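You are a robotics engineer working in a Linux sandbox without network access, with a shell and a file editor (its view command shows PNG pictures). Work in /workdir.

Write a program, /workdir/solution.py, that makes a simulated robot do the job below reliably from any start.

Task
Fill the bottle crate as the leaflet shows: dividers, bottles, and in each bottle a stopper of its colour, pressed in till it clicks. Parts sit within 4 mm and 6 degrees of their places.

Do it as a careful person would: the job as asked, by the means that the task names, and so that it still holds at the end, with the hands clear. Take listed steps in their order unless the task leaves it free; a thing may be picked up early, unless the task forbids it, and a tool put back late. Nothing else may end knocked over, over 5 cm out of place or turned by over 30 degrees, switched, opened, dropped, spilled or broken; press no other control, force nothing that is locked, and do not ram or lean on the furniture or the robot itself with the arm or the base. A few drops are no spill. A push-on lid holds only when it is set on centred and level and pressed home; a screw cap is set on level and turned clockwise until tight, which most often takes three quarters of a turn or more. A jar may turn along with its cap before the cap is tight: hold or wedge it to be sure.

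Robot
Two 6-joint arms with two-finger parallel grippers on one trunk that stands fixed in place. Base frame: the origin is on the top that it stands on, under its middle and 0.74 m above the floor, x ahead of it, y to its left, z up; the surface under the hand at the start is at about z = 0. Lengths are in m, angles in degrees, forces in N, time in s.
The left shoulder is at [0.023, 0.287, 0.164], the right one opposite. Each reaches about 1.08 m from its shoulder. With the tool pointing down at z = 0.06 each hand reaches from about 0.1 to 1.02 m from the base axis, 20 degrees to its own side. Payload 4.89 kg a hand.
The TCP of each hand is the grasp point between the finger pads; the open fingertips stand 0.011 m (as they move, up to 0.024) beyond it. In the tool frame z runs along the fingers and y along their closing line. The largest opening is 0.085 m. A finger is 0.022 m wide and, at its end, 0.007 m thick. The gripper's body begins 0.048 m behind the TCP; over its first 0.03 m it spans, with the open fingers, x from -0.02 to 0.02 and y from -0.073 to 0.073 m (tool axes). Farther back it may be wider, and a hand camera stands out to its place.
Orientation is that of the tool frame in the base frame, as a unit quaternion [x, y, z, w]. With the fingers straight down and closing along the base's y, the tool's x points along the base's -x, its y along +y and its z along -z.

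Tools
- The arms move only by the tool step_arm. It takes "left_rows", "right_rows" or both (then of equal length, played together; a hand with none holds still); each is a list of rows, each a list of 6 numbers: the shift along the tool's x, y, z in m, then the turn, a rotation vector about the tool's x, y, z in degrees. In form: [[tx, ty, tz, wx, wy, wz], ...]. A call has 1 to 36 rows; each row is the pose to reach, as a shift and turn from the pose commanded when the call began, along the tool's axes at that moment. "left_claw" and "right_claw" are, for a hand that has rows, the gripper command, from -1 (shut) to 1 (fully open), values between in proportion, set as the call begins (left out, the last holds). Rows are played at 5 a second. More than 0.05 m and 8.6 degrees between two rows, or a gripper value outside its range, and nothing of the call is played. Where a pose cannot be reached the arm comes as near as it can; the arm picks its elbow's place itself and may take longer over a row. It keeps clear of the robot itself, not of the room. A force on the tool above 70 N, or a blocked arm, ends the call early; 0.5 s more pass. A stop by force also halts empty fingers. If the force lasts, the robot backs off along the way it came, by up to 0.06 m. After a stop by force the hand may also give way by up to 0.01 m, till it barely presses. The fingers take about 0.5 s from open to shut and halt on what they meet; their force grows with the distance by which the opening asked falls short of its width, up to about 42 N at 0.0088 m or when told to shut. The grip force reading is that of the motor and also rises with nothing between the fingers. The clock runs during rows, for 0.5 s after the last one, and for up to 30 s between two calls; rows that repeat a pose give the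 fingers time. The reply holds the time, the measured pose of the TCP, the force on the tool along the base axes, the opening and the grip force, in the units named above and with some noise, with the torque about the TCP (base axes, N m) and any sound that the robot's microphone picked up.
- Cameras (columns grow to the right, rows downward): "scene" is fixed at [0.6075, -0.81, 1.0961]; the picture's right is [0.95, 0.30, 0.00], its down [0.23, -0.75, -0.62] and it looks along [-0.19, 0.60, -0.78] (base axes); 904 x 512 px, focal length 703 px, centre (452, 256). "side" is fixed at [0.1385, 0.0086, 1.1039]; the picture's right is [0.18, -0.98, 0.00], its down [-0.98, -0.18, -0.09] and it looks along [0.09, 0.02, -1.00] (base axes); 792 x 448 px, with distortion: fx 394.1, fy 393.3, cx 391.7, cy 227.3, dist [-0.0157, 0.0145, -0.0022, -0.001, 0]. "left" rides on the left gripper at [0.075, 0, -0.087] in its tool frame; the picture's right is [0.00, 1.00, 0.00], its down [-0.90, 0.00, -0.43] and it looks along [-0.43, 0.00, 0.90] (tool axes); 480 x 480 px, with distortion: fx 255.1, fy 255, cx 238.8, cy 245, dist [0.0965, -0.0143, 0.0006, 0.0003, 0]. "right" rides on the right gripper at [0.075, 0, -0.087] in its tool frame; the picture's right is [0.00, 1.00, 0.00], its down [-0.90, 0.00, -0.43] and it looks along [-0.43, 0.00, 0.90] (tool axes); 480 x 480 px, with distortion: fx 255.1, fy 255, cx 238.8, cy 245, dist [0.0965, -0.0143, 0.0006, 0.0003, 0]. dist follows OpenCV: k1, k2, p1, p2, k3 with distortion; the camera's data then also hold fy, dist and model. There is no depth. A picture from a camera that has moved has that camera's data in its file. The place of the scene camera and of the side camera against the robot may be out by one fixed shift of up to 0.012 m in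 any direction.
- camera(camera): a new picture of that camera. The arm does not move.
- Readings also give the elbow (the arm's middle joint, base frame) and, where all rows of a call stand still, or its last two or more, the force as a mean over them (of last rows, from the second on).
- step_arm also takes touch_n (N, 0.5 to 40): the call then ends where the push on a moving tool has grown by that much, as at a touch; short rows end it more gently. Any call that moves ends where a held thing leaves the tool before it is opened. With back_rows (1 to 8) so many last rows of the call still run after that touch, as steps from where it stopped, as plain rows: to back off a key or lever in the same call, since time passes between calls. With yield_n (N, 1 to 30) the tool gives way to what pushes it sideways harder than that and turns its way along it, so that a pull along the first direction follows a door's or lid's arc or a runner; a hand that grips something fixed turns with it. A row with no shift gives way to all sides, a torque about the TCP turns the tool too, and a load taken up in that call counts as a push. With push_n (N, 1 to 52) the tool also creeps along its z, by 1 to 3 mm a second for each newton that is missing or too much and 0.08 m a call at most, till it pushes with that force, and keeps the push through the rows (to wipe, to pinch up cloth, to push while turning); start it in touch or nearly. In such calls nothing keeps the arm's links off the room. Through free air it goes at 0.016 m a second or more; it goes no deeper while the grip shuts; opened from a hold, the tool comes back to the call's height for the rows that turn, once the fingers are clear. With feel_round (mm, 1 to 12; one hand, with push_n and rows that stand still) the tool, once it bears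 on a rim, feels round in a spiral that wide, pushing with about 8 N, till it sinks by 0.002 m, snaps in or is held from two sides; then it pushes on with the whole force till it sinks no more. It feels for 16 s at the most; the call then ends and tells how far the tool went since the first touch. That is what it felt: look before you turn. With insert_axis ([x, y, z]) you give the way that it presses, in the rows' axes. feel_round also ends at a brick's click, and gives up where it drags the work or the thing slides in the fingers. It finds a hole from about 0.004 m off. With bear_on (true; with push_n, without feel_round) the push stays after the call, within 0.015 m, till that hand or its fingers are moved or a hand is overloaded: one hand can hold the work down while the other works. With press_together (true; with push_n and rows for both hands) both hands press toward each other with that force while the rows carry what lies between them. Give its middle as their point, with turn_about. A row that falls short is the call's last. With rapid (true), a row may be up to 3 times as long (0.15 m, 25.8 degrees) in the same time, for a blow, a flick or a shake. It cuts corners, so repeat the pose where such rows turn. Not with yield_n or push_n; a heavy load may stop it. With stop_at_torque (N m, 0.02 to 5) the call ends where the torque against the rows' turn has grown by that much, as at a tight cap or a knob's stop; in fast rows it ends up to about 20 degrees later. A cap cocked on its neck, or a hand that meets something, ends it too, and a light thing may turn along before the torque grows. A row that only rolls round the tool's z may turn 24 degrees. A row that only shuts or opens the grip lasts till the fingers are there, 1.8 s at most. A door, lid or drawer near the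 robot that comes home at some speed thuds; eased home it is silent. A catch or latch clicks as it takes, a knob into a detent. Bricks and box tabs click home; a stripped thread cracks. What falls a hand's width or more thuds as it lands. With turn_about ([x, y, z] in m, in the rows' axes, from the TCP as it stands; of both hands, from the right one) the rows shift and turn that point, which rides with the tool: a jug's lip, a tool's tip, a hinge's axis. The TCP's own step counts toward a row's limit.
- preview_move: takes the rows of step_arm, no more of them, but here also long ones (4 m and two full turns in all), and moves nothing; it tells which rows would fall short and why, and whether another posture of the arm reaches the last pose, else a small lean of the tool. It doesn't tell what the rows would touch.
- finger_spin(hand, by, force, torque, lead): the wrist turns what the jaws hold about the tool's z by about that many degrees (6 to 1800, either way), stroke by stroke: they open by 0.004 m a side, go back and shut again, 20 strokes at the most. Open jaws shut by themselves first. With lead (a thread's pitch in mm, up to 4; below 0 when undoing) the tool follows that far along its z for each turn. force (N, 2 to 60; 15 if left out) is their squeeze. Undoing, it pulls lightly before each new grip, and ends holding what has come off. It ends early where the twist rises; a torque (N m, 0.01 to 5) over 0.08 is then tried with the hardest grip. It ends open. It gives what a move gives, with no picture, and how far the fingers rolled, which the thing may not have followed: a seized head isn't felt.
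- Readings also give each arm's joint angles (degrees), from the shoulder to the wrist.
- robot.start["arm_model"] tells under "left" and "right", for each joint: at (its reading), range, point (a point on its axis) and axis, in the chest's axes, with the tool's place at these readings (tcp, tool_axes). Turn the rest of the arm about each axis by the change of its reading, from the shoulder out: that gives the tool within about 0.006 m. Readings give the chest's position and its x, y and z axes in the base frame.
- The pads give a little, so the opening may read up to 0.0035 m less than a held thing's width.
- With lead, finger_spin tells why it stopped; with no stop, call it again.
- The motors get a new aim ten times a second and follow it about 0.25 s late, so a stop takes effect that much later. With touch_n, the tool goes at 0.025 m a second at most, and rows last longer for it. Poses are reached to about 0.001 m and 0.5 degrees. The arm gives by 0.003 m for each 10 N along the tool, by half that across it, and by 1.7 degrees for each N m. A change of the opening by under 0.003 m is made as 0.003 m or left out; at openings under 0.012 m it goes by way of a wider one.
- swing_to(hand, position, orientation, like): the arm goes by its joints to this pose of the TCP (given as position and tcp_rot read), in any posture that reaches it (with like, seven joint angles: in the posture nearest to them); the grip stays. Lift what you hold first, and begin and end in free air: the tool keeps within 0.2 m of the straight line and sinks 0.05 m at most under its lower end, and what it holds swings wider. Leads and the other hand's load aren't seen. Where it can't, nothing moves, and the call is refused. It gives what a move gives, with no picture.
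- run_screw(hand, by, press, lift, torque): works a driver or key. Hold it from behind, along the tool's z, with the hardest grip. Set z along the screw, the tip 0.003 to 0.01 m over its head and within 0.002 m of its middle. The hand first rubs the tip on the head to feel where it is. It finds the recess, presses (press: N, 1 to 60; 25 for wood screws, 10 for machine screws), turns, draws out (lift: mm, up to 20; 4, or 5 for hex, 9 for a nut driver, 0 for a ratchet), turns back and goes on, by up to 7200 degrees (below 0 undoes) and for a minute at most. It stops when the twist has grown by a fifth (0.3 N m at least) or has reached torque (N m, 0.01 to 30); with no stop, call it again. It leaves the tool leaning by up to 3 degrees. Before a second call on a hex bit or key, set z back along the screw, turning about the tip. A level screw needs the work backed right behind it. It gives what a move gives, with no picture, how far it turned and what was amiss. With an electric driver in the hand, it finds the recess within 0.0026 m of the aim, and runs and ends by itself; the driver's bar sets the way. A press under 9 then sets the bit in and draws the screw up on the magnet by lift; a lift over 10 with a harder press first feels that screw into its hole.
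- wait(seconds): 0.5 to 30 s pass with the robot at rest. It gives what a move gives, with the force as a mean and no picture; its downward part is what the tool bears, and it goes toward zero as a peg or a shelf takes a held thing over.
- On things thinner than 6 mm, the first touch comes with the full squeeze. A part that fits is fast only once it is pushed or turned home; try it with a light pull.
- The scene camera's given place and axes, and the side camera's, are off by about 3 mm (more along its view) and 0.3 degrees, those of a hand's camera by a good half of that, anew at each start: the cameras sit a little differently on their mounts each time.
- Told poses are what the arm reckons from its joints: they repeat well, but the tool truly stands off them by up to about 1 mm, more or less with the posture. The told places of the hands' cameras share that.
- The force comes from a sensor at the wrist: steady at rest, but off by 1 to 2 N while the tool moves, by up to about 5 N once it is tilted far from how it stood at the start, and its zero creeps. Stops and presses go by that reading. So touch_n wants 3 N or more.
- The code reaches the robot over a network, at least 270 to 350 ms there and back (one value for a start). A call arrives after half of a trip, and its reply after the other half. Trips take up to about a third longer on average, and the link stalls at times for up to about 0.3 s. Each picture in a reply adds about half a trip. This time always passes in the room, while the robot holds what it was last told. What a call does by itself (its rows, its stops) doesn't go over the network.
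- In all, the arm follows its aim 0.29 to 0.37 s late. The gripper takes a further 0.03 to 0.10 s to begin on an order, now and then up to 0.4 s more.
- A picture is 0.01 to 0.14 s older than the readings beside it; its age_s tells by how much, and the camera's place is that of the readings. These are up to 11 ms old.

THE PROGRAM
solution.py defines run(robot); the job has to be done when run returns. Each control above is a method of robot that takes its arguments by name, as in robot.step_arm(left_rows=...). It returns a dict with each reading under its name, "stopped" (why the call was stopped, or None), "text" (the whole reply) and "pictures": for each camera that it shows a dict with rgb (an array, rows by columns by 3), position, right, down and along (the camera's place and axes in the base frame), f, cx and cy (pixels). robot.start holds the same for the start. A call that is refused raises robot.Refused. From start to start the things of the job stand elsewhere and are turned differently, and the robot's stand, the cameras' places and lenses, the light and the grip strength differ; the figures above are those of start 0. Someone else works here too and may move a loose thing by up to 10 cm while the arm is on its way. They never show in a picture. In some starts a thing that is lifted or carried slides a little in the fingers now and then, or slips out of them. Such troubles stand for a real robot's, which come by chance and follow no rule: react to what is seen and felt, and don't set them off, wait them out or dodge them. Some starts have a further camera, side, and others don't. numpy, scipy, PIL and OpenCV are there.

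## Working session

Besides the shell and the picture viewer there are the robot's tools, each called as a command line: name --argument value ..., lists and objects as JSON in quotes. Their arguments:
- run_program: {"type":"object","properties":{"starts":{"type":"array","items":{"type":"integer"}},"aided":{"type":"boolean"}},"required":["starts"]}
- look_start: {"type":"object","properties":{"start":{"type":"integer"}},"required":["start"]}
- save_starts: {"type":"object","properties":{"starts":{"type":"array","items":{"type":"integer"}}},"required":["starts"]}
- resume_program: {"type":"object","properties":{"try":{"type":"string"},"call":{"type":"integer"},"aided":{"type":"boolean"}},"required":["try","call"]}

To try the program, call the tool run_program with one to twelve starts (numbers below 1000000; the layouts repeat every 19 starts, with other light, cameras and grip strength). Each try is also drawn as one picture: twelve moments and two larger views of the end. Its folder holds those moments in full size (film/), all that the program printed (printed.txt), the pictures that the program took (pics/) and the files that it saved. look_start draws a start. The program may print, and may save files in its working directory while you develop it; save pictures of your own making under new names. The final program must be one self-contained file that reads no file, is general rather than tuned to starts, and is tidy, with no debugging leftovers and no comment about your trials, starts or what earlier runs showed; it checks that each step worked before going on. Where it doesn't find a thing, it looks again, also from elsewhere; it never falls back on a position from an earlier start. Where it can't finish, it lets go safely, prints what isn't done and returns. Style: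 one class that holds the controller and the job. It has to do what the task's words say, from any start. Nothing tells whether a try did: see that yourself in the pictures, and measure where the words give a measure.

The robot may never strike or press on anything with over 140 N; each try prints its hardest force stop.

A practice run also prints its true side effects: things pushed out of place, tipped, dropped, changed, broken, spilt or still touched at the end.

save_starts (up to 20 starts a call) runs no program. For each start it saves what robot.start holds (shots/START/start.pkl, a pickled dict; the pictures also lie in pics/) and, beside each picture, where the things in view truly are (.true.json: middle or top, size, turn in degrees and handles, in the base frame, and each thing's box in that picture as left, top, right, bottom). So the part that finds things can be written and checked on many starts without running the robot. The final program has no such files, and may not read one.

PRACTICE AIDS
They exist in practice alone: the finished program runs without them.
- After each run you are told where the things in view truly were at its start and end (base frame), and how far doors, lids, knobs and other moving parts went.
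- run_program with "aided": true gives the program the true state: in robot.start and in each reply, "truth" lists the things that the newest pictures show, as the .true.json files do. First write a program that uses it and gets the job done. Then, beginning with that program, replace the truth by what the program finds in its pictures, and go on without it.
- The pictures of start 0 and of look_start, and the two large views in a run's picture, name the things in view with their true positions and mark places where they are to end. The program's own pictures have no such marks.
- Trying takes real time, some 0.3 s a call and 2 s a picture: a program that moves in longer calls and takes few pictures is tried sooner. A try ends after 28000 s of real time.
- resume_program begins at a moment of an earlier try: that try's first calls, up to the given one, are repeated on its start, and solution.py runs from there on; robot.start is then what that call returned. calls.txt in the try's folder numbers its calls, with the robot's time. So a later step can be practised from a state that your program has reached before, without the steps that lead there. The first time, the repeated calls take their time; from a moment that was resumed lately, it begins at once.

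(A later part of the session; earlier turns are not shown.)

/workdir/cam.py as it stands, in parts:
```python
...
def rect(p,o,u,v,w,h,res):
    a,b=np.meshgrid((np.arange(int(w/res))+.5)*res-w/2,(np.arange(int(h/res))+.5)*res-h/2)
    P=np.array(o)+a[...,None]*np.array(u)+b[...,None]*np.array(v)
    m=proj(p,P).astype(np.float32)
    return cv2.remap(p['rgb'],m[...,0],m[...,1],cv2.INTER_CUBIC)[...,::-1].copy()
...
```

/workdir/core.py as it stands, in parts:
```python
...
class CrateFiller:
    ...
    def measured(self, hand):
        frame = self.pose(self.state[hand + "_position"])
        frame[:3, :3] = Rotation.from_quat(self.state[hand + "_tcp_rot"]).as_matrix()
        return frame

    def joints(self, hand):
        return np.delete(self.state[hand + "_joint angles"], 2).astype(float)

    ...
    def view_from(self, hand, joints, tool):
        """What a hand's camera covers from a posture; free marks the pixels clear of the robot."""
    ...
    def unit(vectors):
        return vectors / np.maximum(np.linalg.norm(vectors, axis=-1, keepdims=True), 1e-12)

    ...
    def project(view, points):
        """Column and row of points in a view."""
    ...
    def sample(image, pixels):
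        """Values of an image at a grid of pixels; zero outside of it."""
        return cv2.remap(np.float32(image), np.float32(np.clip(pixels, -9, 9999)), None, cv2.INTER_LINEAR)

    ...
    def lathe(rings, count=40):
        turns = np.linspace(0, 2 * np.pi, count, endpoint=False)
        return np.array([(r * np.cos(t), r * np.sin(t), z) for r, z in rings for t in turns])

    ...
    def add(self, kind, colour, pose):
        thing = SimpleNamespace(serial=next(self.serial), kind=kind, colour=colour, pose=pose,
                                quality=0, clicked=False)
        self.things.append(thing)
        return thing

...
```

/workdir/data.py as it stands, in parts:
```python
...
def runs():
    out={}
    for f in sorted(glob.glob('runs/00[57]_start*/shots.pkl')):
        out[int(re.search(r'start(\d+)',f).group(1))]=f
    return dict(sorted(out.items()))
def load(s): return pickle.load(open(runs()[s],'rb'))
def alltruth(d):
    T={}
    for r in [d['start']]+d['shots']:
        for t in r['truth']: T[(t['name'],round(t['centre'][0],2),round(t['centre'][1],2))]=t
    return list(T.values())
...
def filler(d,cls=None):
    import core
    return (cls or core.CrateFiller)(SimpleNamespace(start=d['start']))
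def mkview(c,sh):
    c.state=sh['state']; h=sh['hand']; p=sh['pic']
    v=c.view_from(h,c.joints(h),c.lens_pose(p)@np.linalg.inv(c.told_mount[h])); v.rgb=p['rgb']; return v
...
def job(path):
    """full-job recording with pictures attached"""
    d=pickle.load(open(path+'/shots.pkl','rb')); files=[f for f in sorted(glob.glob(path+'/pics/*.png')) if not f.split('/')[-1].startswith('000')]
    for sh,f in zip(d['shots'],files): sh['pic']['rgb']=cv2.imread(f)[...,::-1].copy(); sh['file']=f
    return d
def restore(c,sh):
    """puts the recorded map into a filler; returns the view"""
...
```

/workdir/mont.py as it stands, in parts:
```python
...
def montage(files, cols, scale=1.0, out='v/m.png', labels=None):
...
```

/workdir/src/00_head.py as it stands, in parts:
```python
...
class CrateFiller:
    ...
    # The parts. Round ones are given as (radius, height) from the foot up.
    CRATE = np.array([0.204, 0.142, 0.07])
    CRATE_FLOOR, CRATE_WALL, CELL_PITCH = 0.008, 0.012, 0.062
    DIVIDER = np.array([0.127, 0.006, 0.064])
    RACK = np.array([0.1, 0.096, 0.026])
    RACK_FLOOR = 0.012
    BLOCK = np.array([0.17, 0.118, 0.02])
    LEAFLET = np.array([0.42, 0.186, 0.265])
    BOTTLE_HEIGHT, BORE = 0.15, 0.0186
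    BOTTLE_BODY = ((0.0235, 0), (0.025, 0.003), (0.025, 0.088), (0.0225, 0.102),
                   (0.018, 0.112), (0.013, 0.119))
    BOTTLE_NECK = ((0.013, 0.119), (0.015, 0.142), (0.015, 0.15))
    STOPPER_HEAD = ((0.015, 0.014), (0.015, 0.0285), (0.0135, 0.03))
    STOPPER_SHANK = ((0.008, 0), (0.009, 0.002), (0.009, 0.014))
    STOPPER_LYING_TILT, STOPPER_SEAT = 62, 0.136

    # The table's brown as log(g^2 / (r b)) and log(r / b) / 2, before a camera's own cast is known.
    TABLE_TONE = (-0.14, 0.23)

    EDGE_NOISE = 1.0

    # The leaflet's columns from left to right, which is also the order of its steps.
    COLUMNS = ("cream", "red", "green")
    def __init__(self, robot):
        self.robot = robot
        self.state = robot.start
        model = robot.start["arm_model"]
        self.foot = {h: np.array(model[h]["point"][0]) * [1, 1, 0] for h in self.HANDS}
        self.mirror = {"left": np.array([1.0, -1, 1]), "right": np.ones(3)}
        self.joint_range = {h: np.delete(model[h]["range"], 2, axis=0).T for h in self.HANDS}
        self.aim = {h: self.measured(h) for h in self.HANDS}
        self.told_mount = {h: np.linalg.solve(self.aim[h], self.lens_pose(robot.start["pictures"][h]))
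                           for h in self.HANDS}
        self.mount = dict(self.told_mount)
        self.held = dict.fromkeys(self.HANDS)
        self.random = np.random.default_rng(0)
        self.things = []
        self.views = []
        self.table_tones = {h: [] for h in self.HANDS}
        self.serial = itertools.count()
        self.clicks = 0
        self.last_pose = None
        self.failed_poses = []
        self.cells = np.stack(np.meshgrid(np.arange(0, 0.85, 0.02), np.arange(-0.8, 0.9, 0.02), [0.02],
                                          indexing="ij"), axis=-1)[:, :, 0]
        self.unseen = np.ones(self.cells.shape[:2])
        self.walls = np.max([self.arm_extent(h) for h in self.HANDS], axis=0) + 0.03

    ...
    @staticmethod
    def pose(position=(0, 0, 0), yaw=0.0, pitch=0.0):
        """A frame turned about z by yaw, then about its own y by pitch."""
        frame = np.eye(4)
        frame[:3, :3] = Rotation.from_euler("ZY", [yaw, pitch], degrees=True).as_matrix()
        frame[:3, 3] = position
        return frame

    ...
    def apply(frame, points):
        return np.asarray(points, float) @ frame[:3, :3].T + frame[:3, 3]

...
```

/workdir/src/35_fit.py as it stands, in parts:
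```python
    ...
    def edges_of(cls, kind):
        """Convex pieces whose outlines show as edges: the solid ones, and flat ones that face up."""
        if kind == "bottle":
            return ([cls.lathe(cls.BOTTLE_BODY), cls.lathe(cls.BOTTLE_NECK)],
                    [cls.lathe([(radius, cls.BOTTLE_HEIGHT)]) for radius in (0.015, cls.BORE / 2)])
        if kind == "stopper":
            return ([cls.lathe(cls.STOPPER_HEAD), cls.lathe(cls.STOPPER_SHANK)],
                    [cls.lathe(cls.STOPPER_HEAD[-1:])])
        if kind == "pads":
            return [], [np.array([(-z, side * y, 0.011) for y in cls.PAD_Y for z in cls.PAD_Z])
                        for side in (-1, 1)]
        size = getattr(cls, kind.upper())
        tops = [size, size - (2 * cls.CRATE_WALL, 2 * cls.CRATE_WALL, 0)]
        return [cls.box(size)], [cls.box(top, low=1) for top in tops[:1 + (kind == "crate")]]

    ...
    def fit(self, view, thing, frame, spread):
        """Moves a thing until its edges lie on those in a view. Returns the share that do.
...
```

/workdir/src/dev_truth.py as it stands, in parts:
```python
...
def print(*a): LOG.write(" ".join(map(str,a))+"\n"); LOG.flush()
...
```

```bash
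cd /workdir && sed -i 's/PAD_Y, PAD_Z = .*/PAD_Y, PAD_Z = (0.044, 0.0491), (-0.0268, 0.0069)/' src/00_head.py && cat >> src/35_fit.py <<'E'

    def calibrate(self, view):
        """Finds how a camera truly sits on its hand, from the pads of the open fingers."""
        placed = view.tool @ self.pose(pitch=90)
        pads = SimpleNamespace(kind="pads", pose=placed)
        bare = SimpleNamespace(**{**vars(view), "free": np.ones_like(view.free)})
        share = self.fit(bare, pads, view.tool, (0.003, 0.002, 0.003, 0, 0, 0.2))
        if share > self.mount_trust[view.hand]:
            self.mount_trust[view.hand] = share
            view.lens = placed @ np.linalg.solve(pads.pose, view.lens)
            self.mount[view.hand] = np.linalg.solve(view.tool, view.lens)
E
python3 - <<'E'
p='/workdir/src/00_head.py'; s=open(p).read()
s=s.replace("        self.mount = dict(self.told_mount)\n","        self.mount = dict(self.told_mount)\n        self.mount_trust = dict.fromkeys(self.HANDS, 0.7)\n")
open(p,'w').write(s)
p='/workdir/data.py'; s=open(p).read()
s=s.replace("    return (cls or core.CrateFiller)(SimpleNamespace(start=d['start']))","""    c=(cls or core.CrateFiller)(SimpleNamespace(start=d['start']))
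    for h in c.HANDS:
        v=c.view_from(h,c.joints(h),c.measured(h)); v.rgb=d['start']['pictures'][h]['rgb']; c.calibrate(v)
    return c""")
open(p,'w').write(s)
E
./mk truth; export OMP_NUM_THREADS=1; for r in 010_start4 010_start9; do for w in bottle_pick bottle_held lip; do echo $r $w; python3 t_fit.py $r $w | cut -c1-170; cp v/m.png v/m_${r}_$w.png; done; done
```

```text
010_start4 bottle_pick
15 r pick q 0.75 n 391 err [-0.8 -0.1 -0. ] tool [0.8 0.1 0. ]  tilt 0.0 0 cpu 0.13
18 r pick q 0.73 n 391 err [-0.2  0.1  0. ] tool [0.1 0.1 0. ]  tilt 0.0 0 cpu 0.13
21 r pick q 0.72 n 391 err [0.2 0.6 0. ] tool [-0.1  0.6  0. ]  tilt 0.0 0 cpu 0.14
24 r pick q 0.78 n 386 err [-0.1  0.3  0. ] tool [0.1 0.3 0. ]  tilt 0.0 0 cpu 0.13
27 r pick q 0.74 n 392 err [-0.2 -0.6  0. ] tool [-0.  -0.6 -0. ]  tilt 0.0 0 cpu 0.13
30 r pick q 0.74 n 392 err [-0.7  0.1  0. ] tool [ 0.6 -0.3  0. ]  tilt 0.0 0 cpu 0.13
010_start4 bottle_held
   change [ 0.9 -0.   0.4 -0.1 -0.2  0. ] 16 r insert q 0.73 n 430 err [ 0.2  0.3 -0.3] tool [-0.2  0.3  0.3]  tilt 0.1 0 cpu 0.14
   change [ 1.4 -0.1 -0.9  0.1 -0.8 -0. ] 19 r insert q 0.75 n 433 err [-1.3 -0.5  1.9] tool [ 1.3 -0.5 -1.9]  tilt 0.7 0 cpu 0.14
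   change [-2.8 -0.1  3.1 -0.2  1.3  0. ] 22 r insert q 0.76 n 424 err [ 0.4 -1.2 -2.3] tool [-1.  -0.8  2.3]  tilt 1.2 0 cpu 0.14
   change [ 0.6  0.1  0.4  0.4 -0.1 -0. ] 25 r insert q 0.76 n 416 err [-1.4  0.3  0.8] tool [ 1.2 -0.7 -0.8]  tilt 0.6 1 cpu 0.13
   change [-3.3  0.2  3.1  0.8  1.3  0. ] 28 r insert q 0.78 n 423 err [-0.1 -1.4 -3. ] tool [-1.2 -0.8  3. ]  tilt 1.6 1 cpu 0.14
   change [-2.1 -0.   1.7  0.   1.  -0. ] 31 r insert q 0.77 n 438 err [-0.1 -0.7 -2.6] tool [-0.4 -0.6  2.6]  tilt 0.8 0 cpu 0.14
010_start4 lip
34 r insert q 0.69 n 228 err [-1.2  0.6 -0. ] tool [ 1.2 -0.4  0. ]  tilt 0.0 0 cpu 0.13
37 l insert q 0.56 n 262 err [-0.4  0.2 -0. ] tool [-0.3 -0.4  0.1]  tilt 0.0 0 cpu 0.13
40 l insert q 0.67 n 229 err [-0.4 -0.1  0. ] tool [-0.3 -0.3 -0. ]  tilt 0.0 0 cpu 0.11
43 l insert q 0.71 n 123 err [-0.5  0.5  0. ] tool [ 0.  -0.6  0. ]  tilt 0.0 0 cpu 0.09
46 l insert q 0.66 n 233 err [-1.2  0.1  0. ] tool [-0.8 -0.9  0. ]  tilt 0.0 0 cpu 0.11
49 l insert q 0.60 n 260 err [-1.  -0.3 -0. ] tool [-0.9 -0.5  0.2]  tilt 0.0 0 cpu 0.12
010_start9 bottle_pick
13 r pick q 0.67 n 394 err [ 0.3 -0.3  0. ] tool [-0.2 -0.3  0. ]  tilt 0.0 0 cpu 0.14
16 l pick q 0.72 n 386 err [-1.1  0.2  0. ] tool [ 0.9 -0.7  0. ]  tilt 0.0 0 cpu 0.14
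19 l pick q 0.71 n 393 err [-2.3  0.3  0. ] tool [ 0.3 -2.3  0. ]  tilt 0.0 0 cpu 0.14
22 l pick q 0.74 n 394 err [-2.   0.2  0. ] tool [ 0.6 -1.9 -0. ]  tilt 0.0 0 cpu 0.15
25 l pick q 0.68 n 397 err [-1.4  2.1  0. ] tool [ 0.3 -2.5  0. ]  tilt 0.0 0 cpu 0.14
28 l pick q 0.71 n 397 err [-1.7  1.2 -0. ] tool [ 1.2 -1.7 -0. ]  tilt 0.0 0 cpu 0.14
010_start9 bottle_held
   change [ 0.9 -0.1 -0.6 -0.  -0.4 -0. ] 14 r insert q 0.70 n 433 err [-0.5 -0.7  1.2] tool [ 0.7 -0.5 -1.2]  tilt 0.4 1 cpu 0.14
   change [ 0.4 -0.   1.8  0.1  0.1  0. ] 17 l insert q 0.73 n 421 err [-1.2  1.4 -0.8] tool [ 0.6 -1.7  0.8]  tilt 0.2 0 cpu 0.13
   change [-0.8 -0.3  1.3  0.2  0.2 -0. ] 20 l insert q 0.74 n 424 err [-2.1  0.4 -1.5] tool [-0.7 -2.   1.5]  tilt 0.3 0 cpu 0.14
   change [-3.1  0.3  3.1  1.   1.3 -0. ] 23 l insert q 0.76 n 437 err [-2.2 -0.4 -3.2] tool [-1.4 -1.7  3.2]  tilt 1.5 1 cpu 0.15
   change [-1.7 -0.1  2.9 -0.   0.7  0. ] 26 l insert q 0.74 n 432 err [-1.9  0.6 -2.3] tool [-0.4 -1.9  2.3]  tilt 0.8 0 cpu 0.14
   change [-2.5 -0.   2.9  0.3  1.2 -0. ] 29 l insert q 0.77 n 439 err [-2.6 -0.6 -3.8] tool [-1.7 -1.9  3.8]  tilt 1.3 0 cpu 0.15
010_start9 lip
32 l insert q 0.66 n 231 err [-1.8  0.4  0. ] tool [ 1.5 -1.   0. ]  tilt 0.0 0 cpu 0.11
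35 l insert q 0.59 n 266 err [-0.4  0.3 -0. ] tool [ 0.1  0.5 -0. ]  tilt 0.0 0 cpu 0.11
38 l insert q 0.67 n 230 err [-0.5  0.7 -0. ] tool [-0.1  0.8  0. ]  tilt 0.0 0 cpu 0.11
41 l insert q 0.67 n 221 err [-1.5 -0.6 -0. ] tool [ 0.2 -1.6 -0.1]  tilt 0.0 0 cpu 0.10
44 l insert q 0.68 n 235 err [-1.2  0.5  0. ] tool [ 1.1 -0.8  0. ]  tilt 0.0 0 cpu 0.10
47 l insert q 0.64 n 233 err [-0.6  0.6 -0. ] tool [ 0.8 -0.   0. ]  tilt 0.0 0 cpu 0.10
```

View /workdir/v/m_010_start9_bottle_held.png

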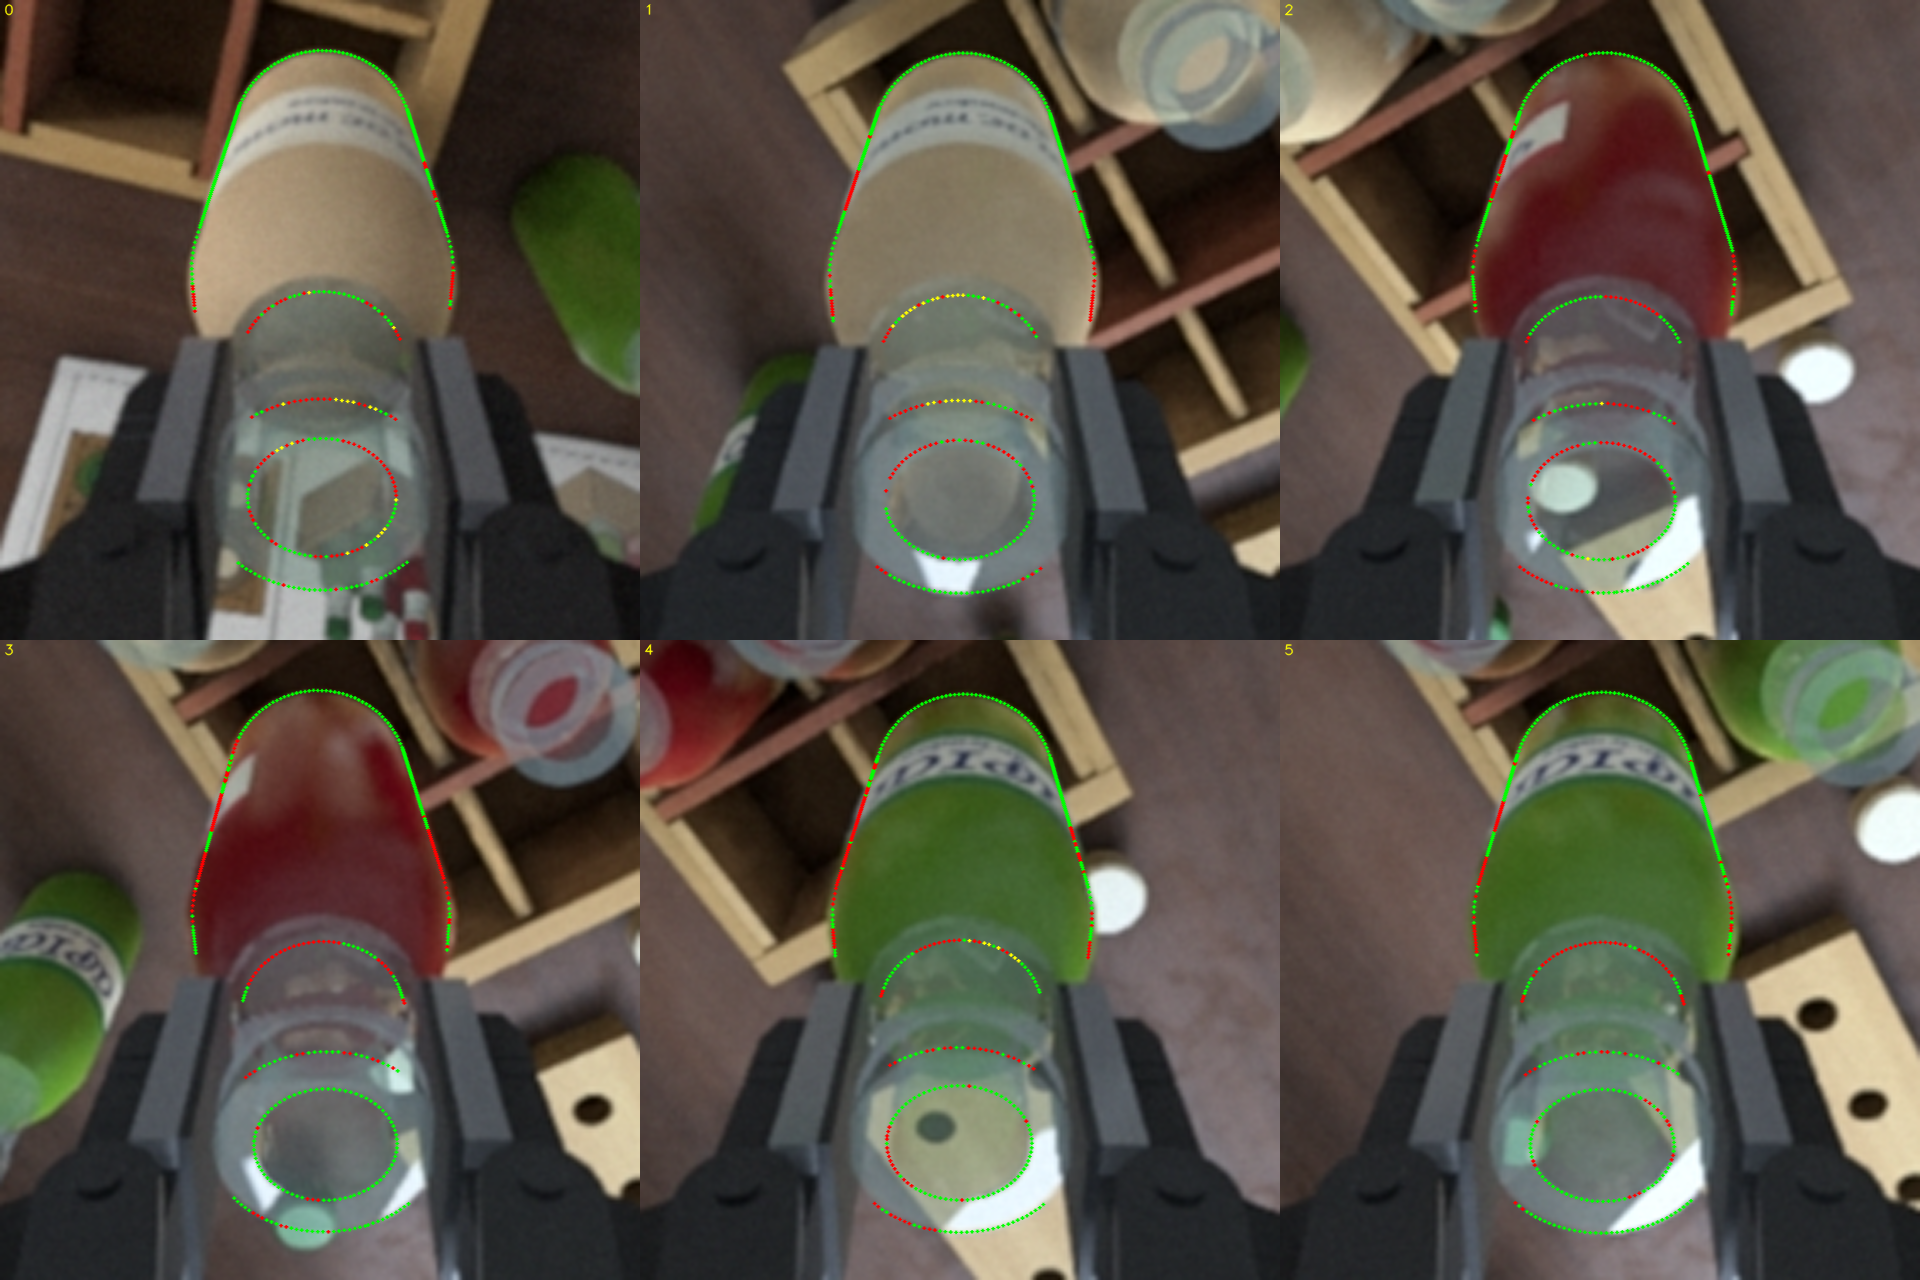

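View /workdir/v/m_010_start9_lip.png

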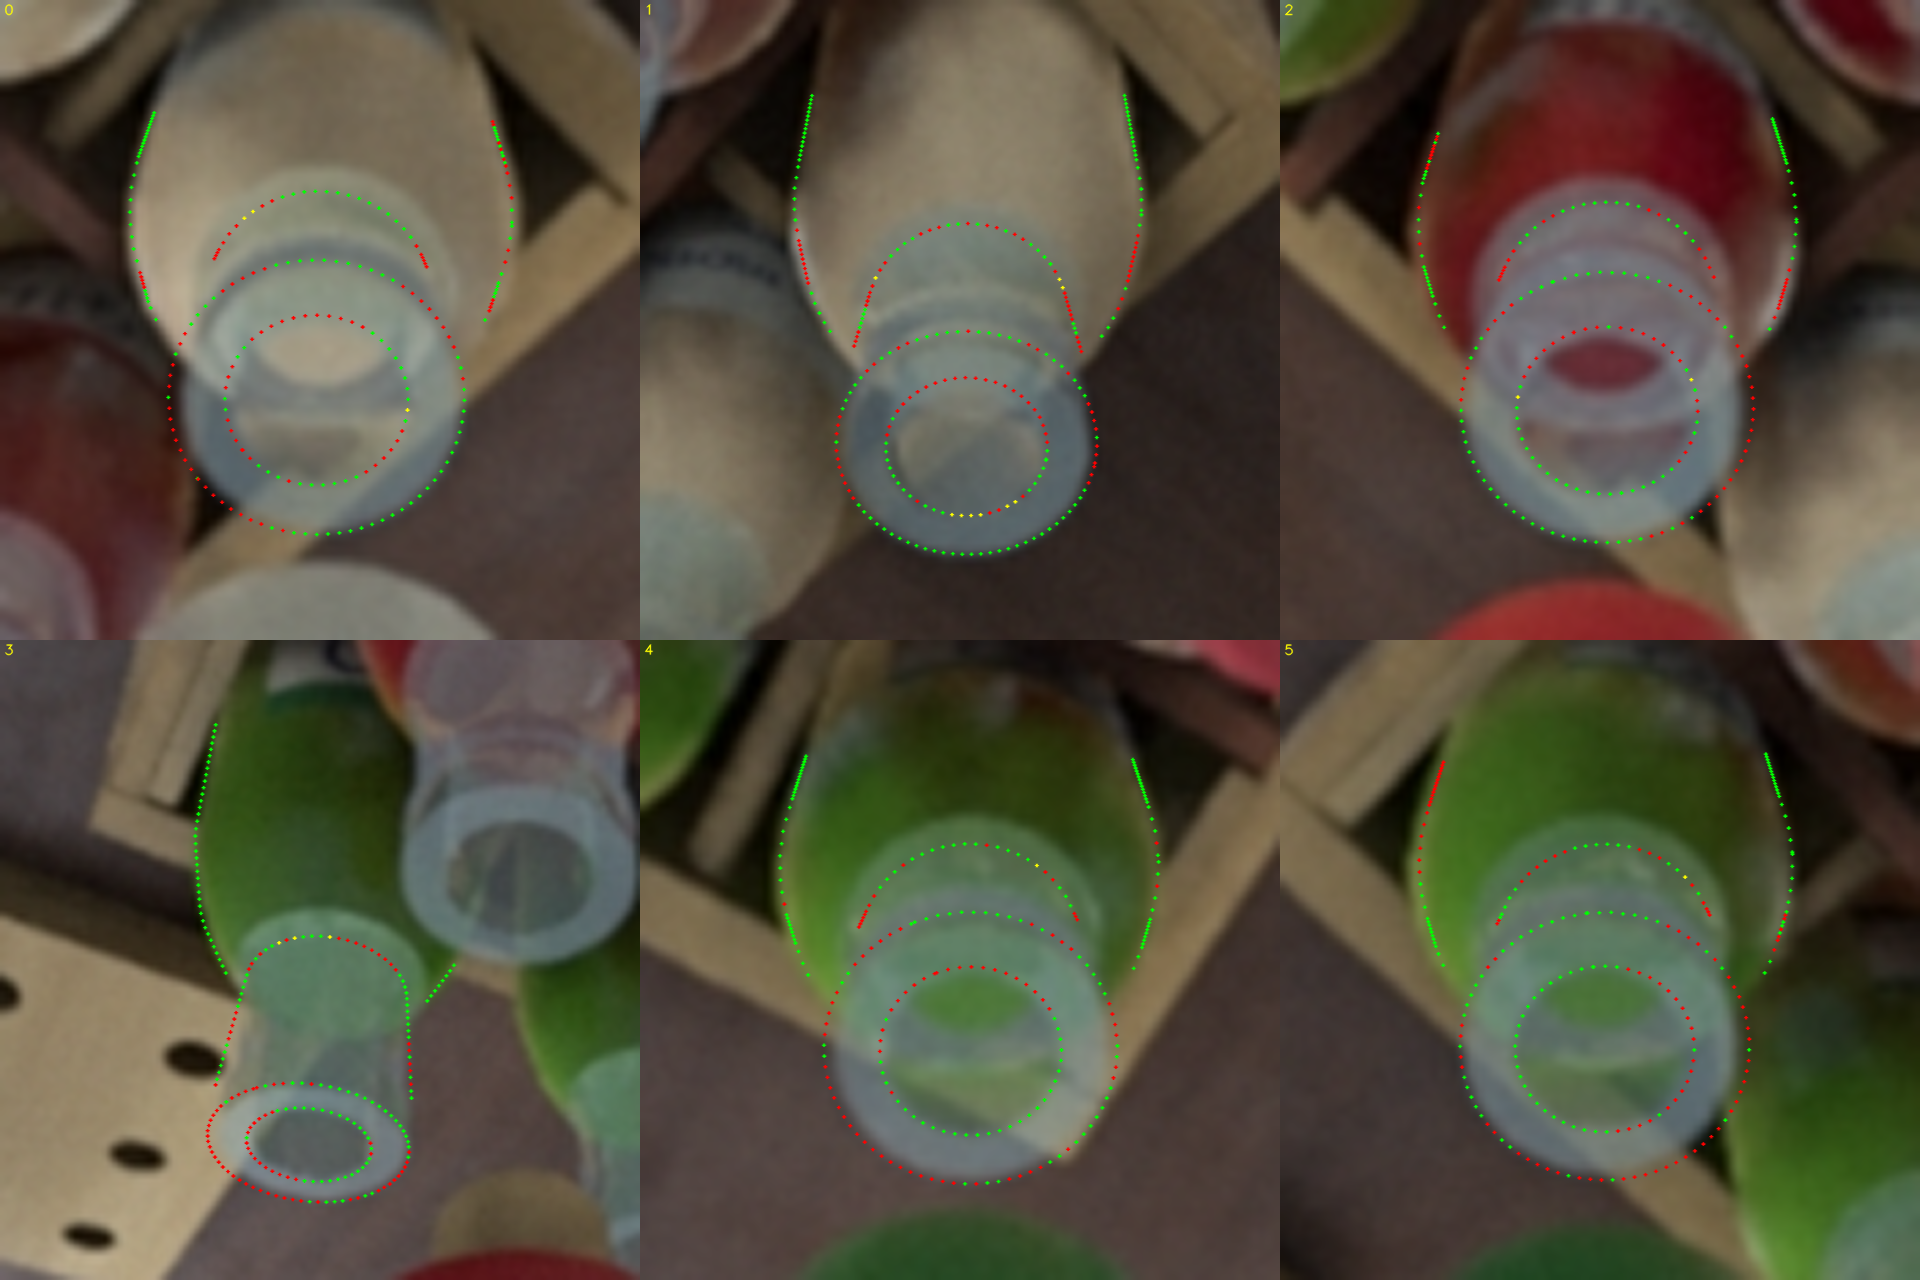

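```bash
cd /workdir && cat > t_side.py <<'E'
from data import *; from mont import montage; import cam
C=[]
for r in ('010_start9','010_start4'):
    d=job('runs/'+r); c=filler(d)
    for k,sh in enumerate(d['shots']):
        v=None
        for kind,col,P,_ in sh['things']:
            if kind!='bottle': continue
            m=c.apply(P,[0,0,.125]); s=m-np.array(sh['pic']['position']); el=np.degrees(np.arcsin(-s[2]/np.linalg.norm(s)))
            if abs(el)<42 and np.linalg.norm(s)<.26:
                v=v or restore(c,sh); px=c.project(v,m)
                if c.sample(cv2.erode(np.uint8(v.free),np.ones((41,41)),borderValue=0),px[None,None])[0,0]>.9: C.append((el,np.linalg.norm(s),r,k,col,P,v,c))
C.sort(key=lambda x:x[0]); ims=[]
for el,dist,r,k,col,P,v,c in C[:8]:
    print(round(el),round(dist,2),r,k,col); m=c.apply(P,[0,0,.125]); s=c.unit((m-v.lens[:3,3])*[1,1,0]); u=np.cross(s,[0,0,1.])
    p=dict(v.optics,rgb=v.rgb,position=v.lens[:3,3],right=v.lens[:3,0],down=v.lens[:3,1],along=v.lens[:3,2])
    im=cam.rect(p,m-[0,0,.005],u,[0,0,-1.],.06,.1,.000125); im=np.uint8(255*(im/255)**.7)
    for z in np.arange(.08,.165,.01): y=int((.17-z)/.000125); cv2.line(im,(0,y),(15,y),(0,255,255)); cv2.putText(im,'%d'%round(z*1e3),(16,y+4),0,.4,(0,255,255))
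    for rr,z in c.BOTTLE_BODY+c.BOTTLE_NECK:
        for sg in(-1,1): cv2.circle(im,(int(240+sg*rr/.000125),int((.17-z)/.000125)),2,(255,0,255),-1)
    ims.append(im)
montage(ims,4,1,'v/m.png')
E
python3 t_side.py
```

```text
34 0.24 010_start9 42 green
36 0.25 010_start9 41 green
37 0.23 010_start9 42 red
41 0.23 010_start9 41 green
41 0.25 010_start4 30 cream
```

View /workdir/v/m.png

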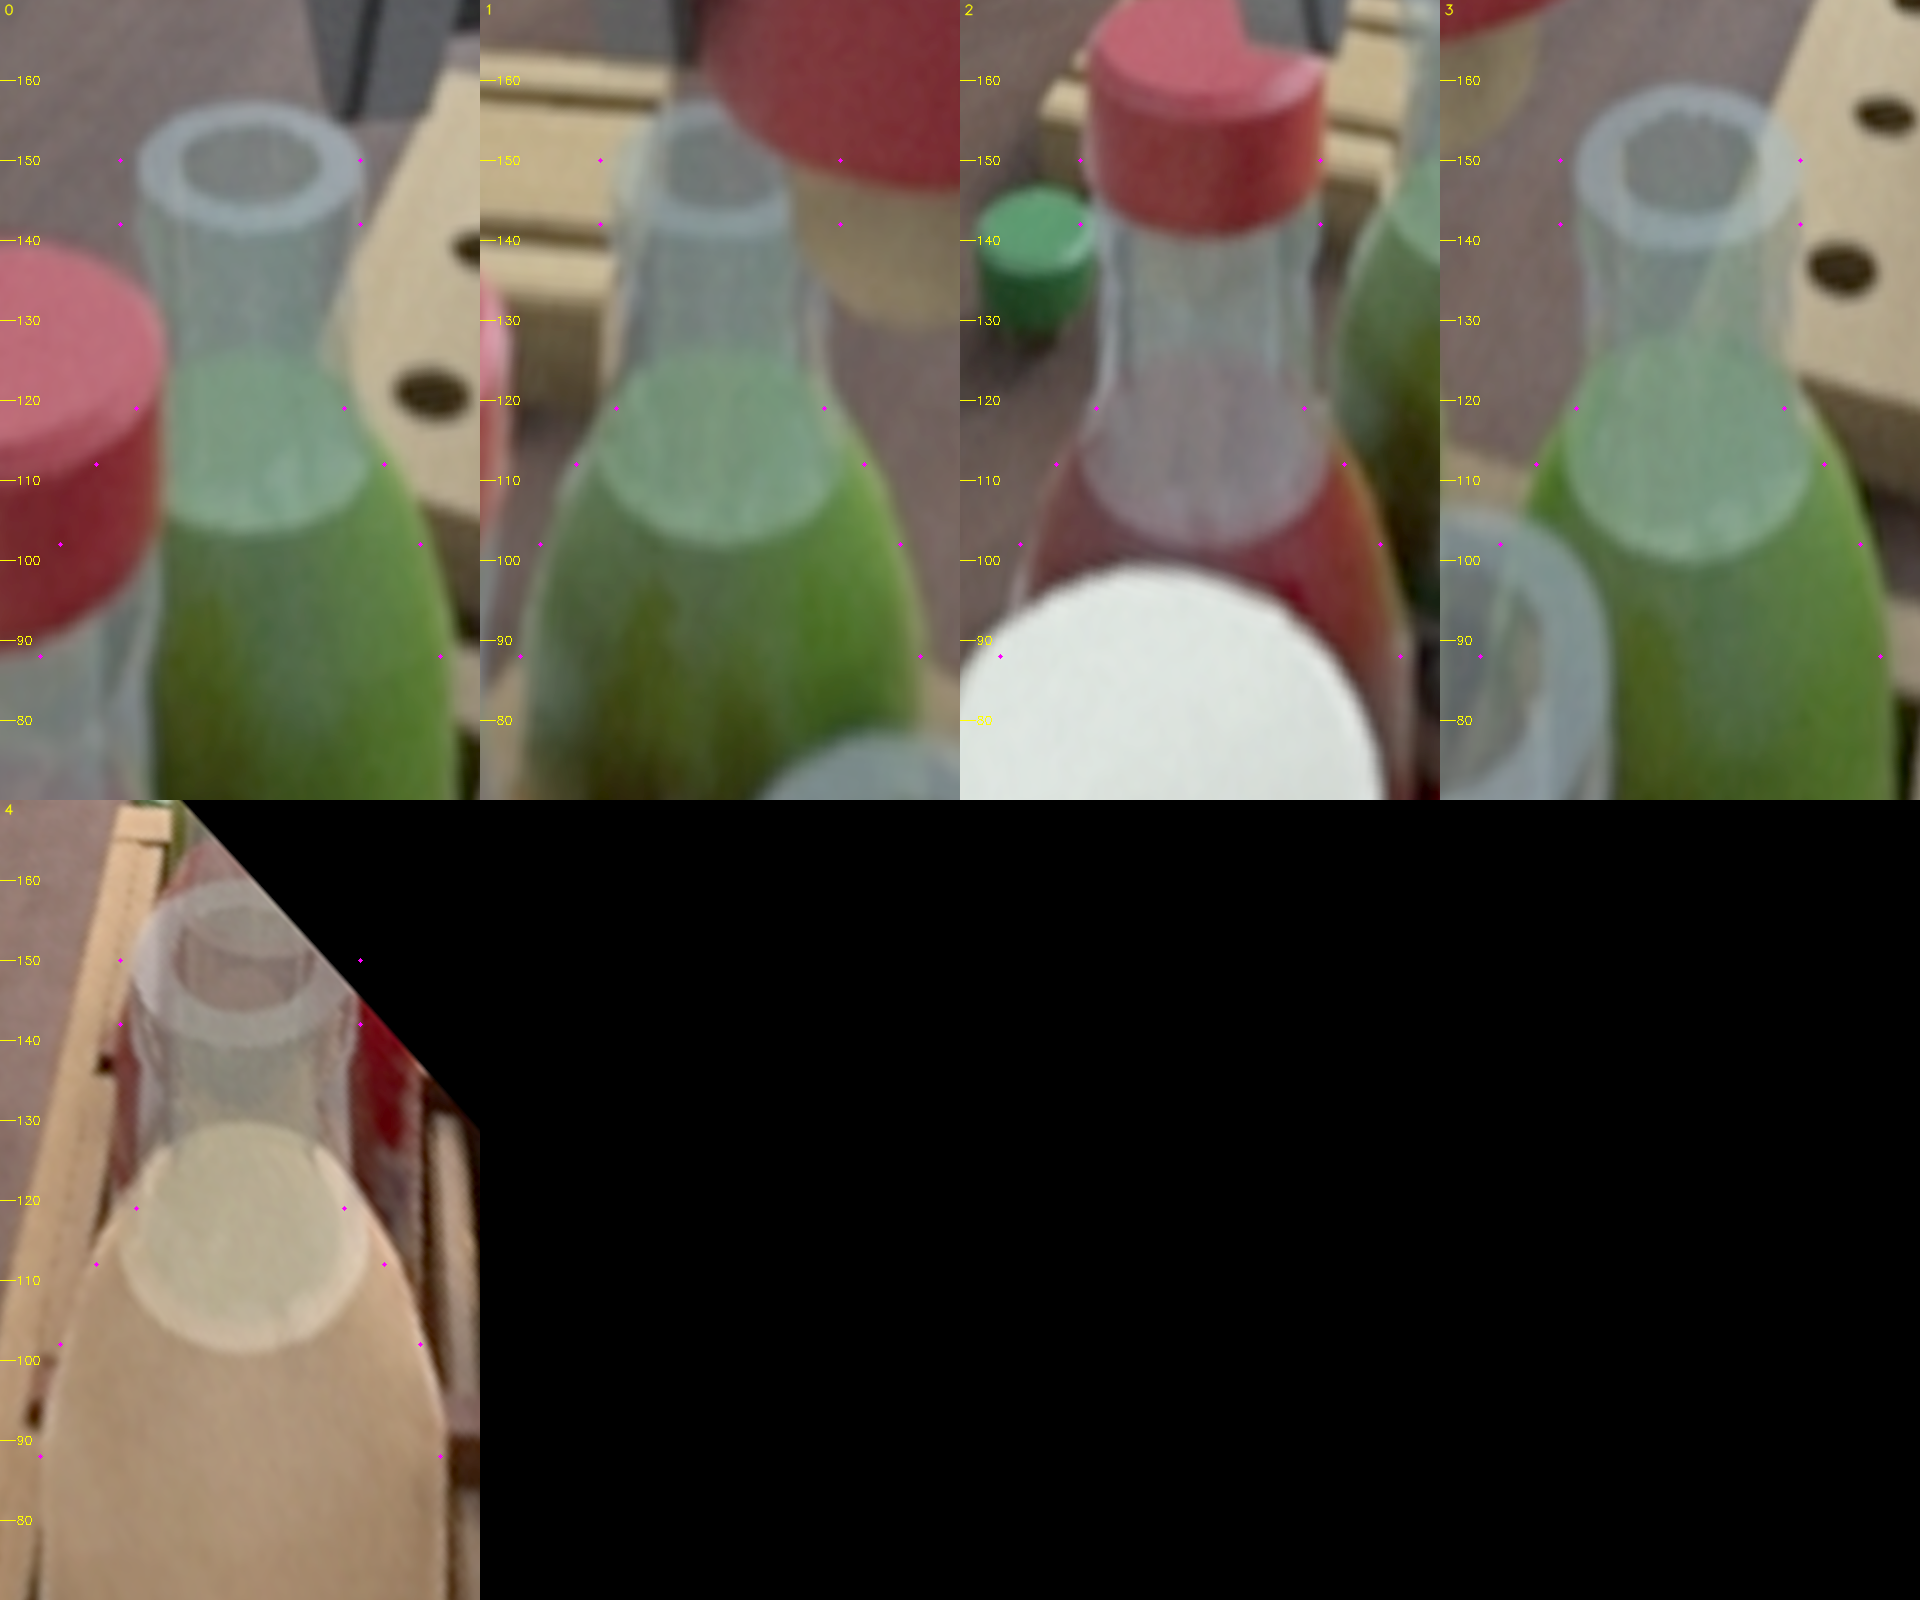

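```bash
cd /workdir && python3 - <<'E'
p='/workdir/src/00_head.py'; s=open(p).read()
a=s.index("    BOTTLE_HEIGHT, BORE"); b=s.index("    STOPPER_LYING_TILT")
s=s[:a]+'''    BOTTLE_BODY = ((0.0235, 0), (0.025, 0.003), (0.025, 0.088), (0.0243, 0.096), (0.0225, 0.103),
                   (0.0195, 0.109), (0.0153, 0.1135))
    BOTTLE_NECK = ((0.013, 0.117), (0.0143, 0.142), (0.0143, 0.15))
    BOTTLE_MOUTH = ((0.0088, 0.15),)
    STOPPER_HEAD = ((0.015, 0.014), (0.015, 0.0285), (0.0135, 0.03))
    STOPPER_SHANK = ((0.008, 0), (0.009, 0.002), (0.009, 0.014))
'''+s[b:]
open(p,'w').write(s)
p='/workdir/src/35_fit.py'; s=open(p).read()
a=s.index("            return ([cls.lathe(cls.BOTTLE_BODY)"); b=s.index('        if kind == "stopper"')
s=s[:a]+'''            rings = cls.BOTTLE_NECK[-1:], cls.BOTTLE_MOUTH, cls.BOTTLE_BODY[-1:]
            return ([cls.lathe(cls.BOTTLE_BODY), cls.lathe(cls.BOTTLE_NECK[1:])],
                    [cls.lathe(ring) for ring in rings])
'''+s[b:]
open(p,'w').write(s)
E
./mk truth; cat > t_prof.py <<'E'
from data import *; import sys; from collections import defaultdict
kind=sys.argv[1]; B=defaultdict(list); Q=[]
def collect(c,v,x,tag):
    px,n,g,f,own=v.debug; r=np.hypot(own[:,0],own[:,1]); W=c.apply(x.pose,own); rad=c.unit(own*[1,1,0])@x.pose[:3,:3].T
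    dr=np.sum((c.project(v,W+rad*1e-4)-c.project(v,W))*n,1)*10; dz=np.sum((c.project(v,W+x.pose[:3,2]*1e-4)-c.project(v,W))*n,1)*10
    for ri,zi,a,b,gi,fi in zip(r,own[:,2],dr,dz,g,f):
        if fi>.5 and abs(gi)<1.8:
            rings=np.array(c.BOTTLE_BODY+c.BOTTLE_NECK+c.BOTTLE_MOUTH if kind=='bottle' else c.STOPPER_HEAD+c.STOPPER_SHANK); dd=np.hypot(*(rings-[ri,zi]).T); k=tuple(rings[dd.argmin()]) if dd.min()<.003 else (0,0)
            B[k].append((a,b,gi))
for s in runs():
    d=load(s); c=filler(d); T=alltruth(d)
    for sh in d['shots']:
        if sh['tag'] in('first','survey'): continue
        v=mkview(c,sh); c.things=[]; todo=[]
        for t in T:
            w=t['name'].split(); x=c.add(w[-1],w[0],c.pose(t['centre'],t['yaw'])@c.pose((0,0,-t['size'][2]/2)))
            if w[-1]==kind and t['tilt']==0 and np.linalg.norm(np.array(t['centre'])-v.lens[:3,3])<(.3 if kind=='bottle' else .23): todo.append(x)
        for x in todo:
            q=c.fit(v,x,x.pose.copy(),np.array([.002,.002,0,0,0,0])); 
            if q>.5: Q.append(q); collect(c,v,x,'')
print(len(Q),np.mean(Q))
for k in sorted(B,key=lambda k:k[1]):
    A=np.array(B[k]); sol=np.linalg.solve(A[:,:2].T@A[:,:2]+np.eye(2)*len(A)*.02,A[:,:2].T@A[:,2]); print(np.array(k)*1e3,len(A),'dr,dz',np.round(sol,2),'rms %.2f'%np.std(A[:,2]))
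E
export OMP_NUM_THREADS=1; python3 t_prof.py bottle & python3 t_prof.py stopper > v/o.txt; wait; cat v/o.txt
```

```text
234 0.7975996927659299
[0. 0.] 20227 dr,dz [ 0.16 -0.11] rms 0.43
[23.5  0. ] 690 dr,dz [0.26 0.45] rms 0.40
[25.  3.] 9086 dr,dz [ 0.02 -0.15] rms 0.36
[25. 88.] 2611 dr,dz [0.16 0.25] rms 0.32
[24.3 96. ] 3217 dr,dz [ 0.19 -0.82] rms 0.45
[ 22.5 103. ] 1600 dr,dz [-0.44  0.43] rms 0.46
[ 19.5 109. ] 452 dr,dz [-0.02  0.14] rms 0.68
[ 15.3 113.5] 8894 dr,dz [-0.1   0.73] rms 0.79
[ 14.3 142. ] 2065 dr,dz [0.43 0.34] rms 0.96
[ 14.3 150. ] 10214 dr,dz [-0.09 -0.03] rms 0.57
[  8.8 150. ] 6147 dr,dz [0.06 0.17] rms 0.45
117 0.7904224297199922
[0. 0.] 728 dr,dz [0.03 0.  ] rms 0.34
[8. 0.] 77 dr,dz [-0.56  0.13] rms 0.73
[9. 2.] 5 dr,dz [-0.85 -1.23] rms 0.52
[15. 14.] 4789 dr,dz [ 0.04 -0.01] rms 0.36
[15.  28.5] 122 dr,dz [ 0.07 -0.91] rms 0.49
[13.5 30. ] 7584 dr,dz [-0.05  0.03] rms 0.64
```

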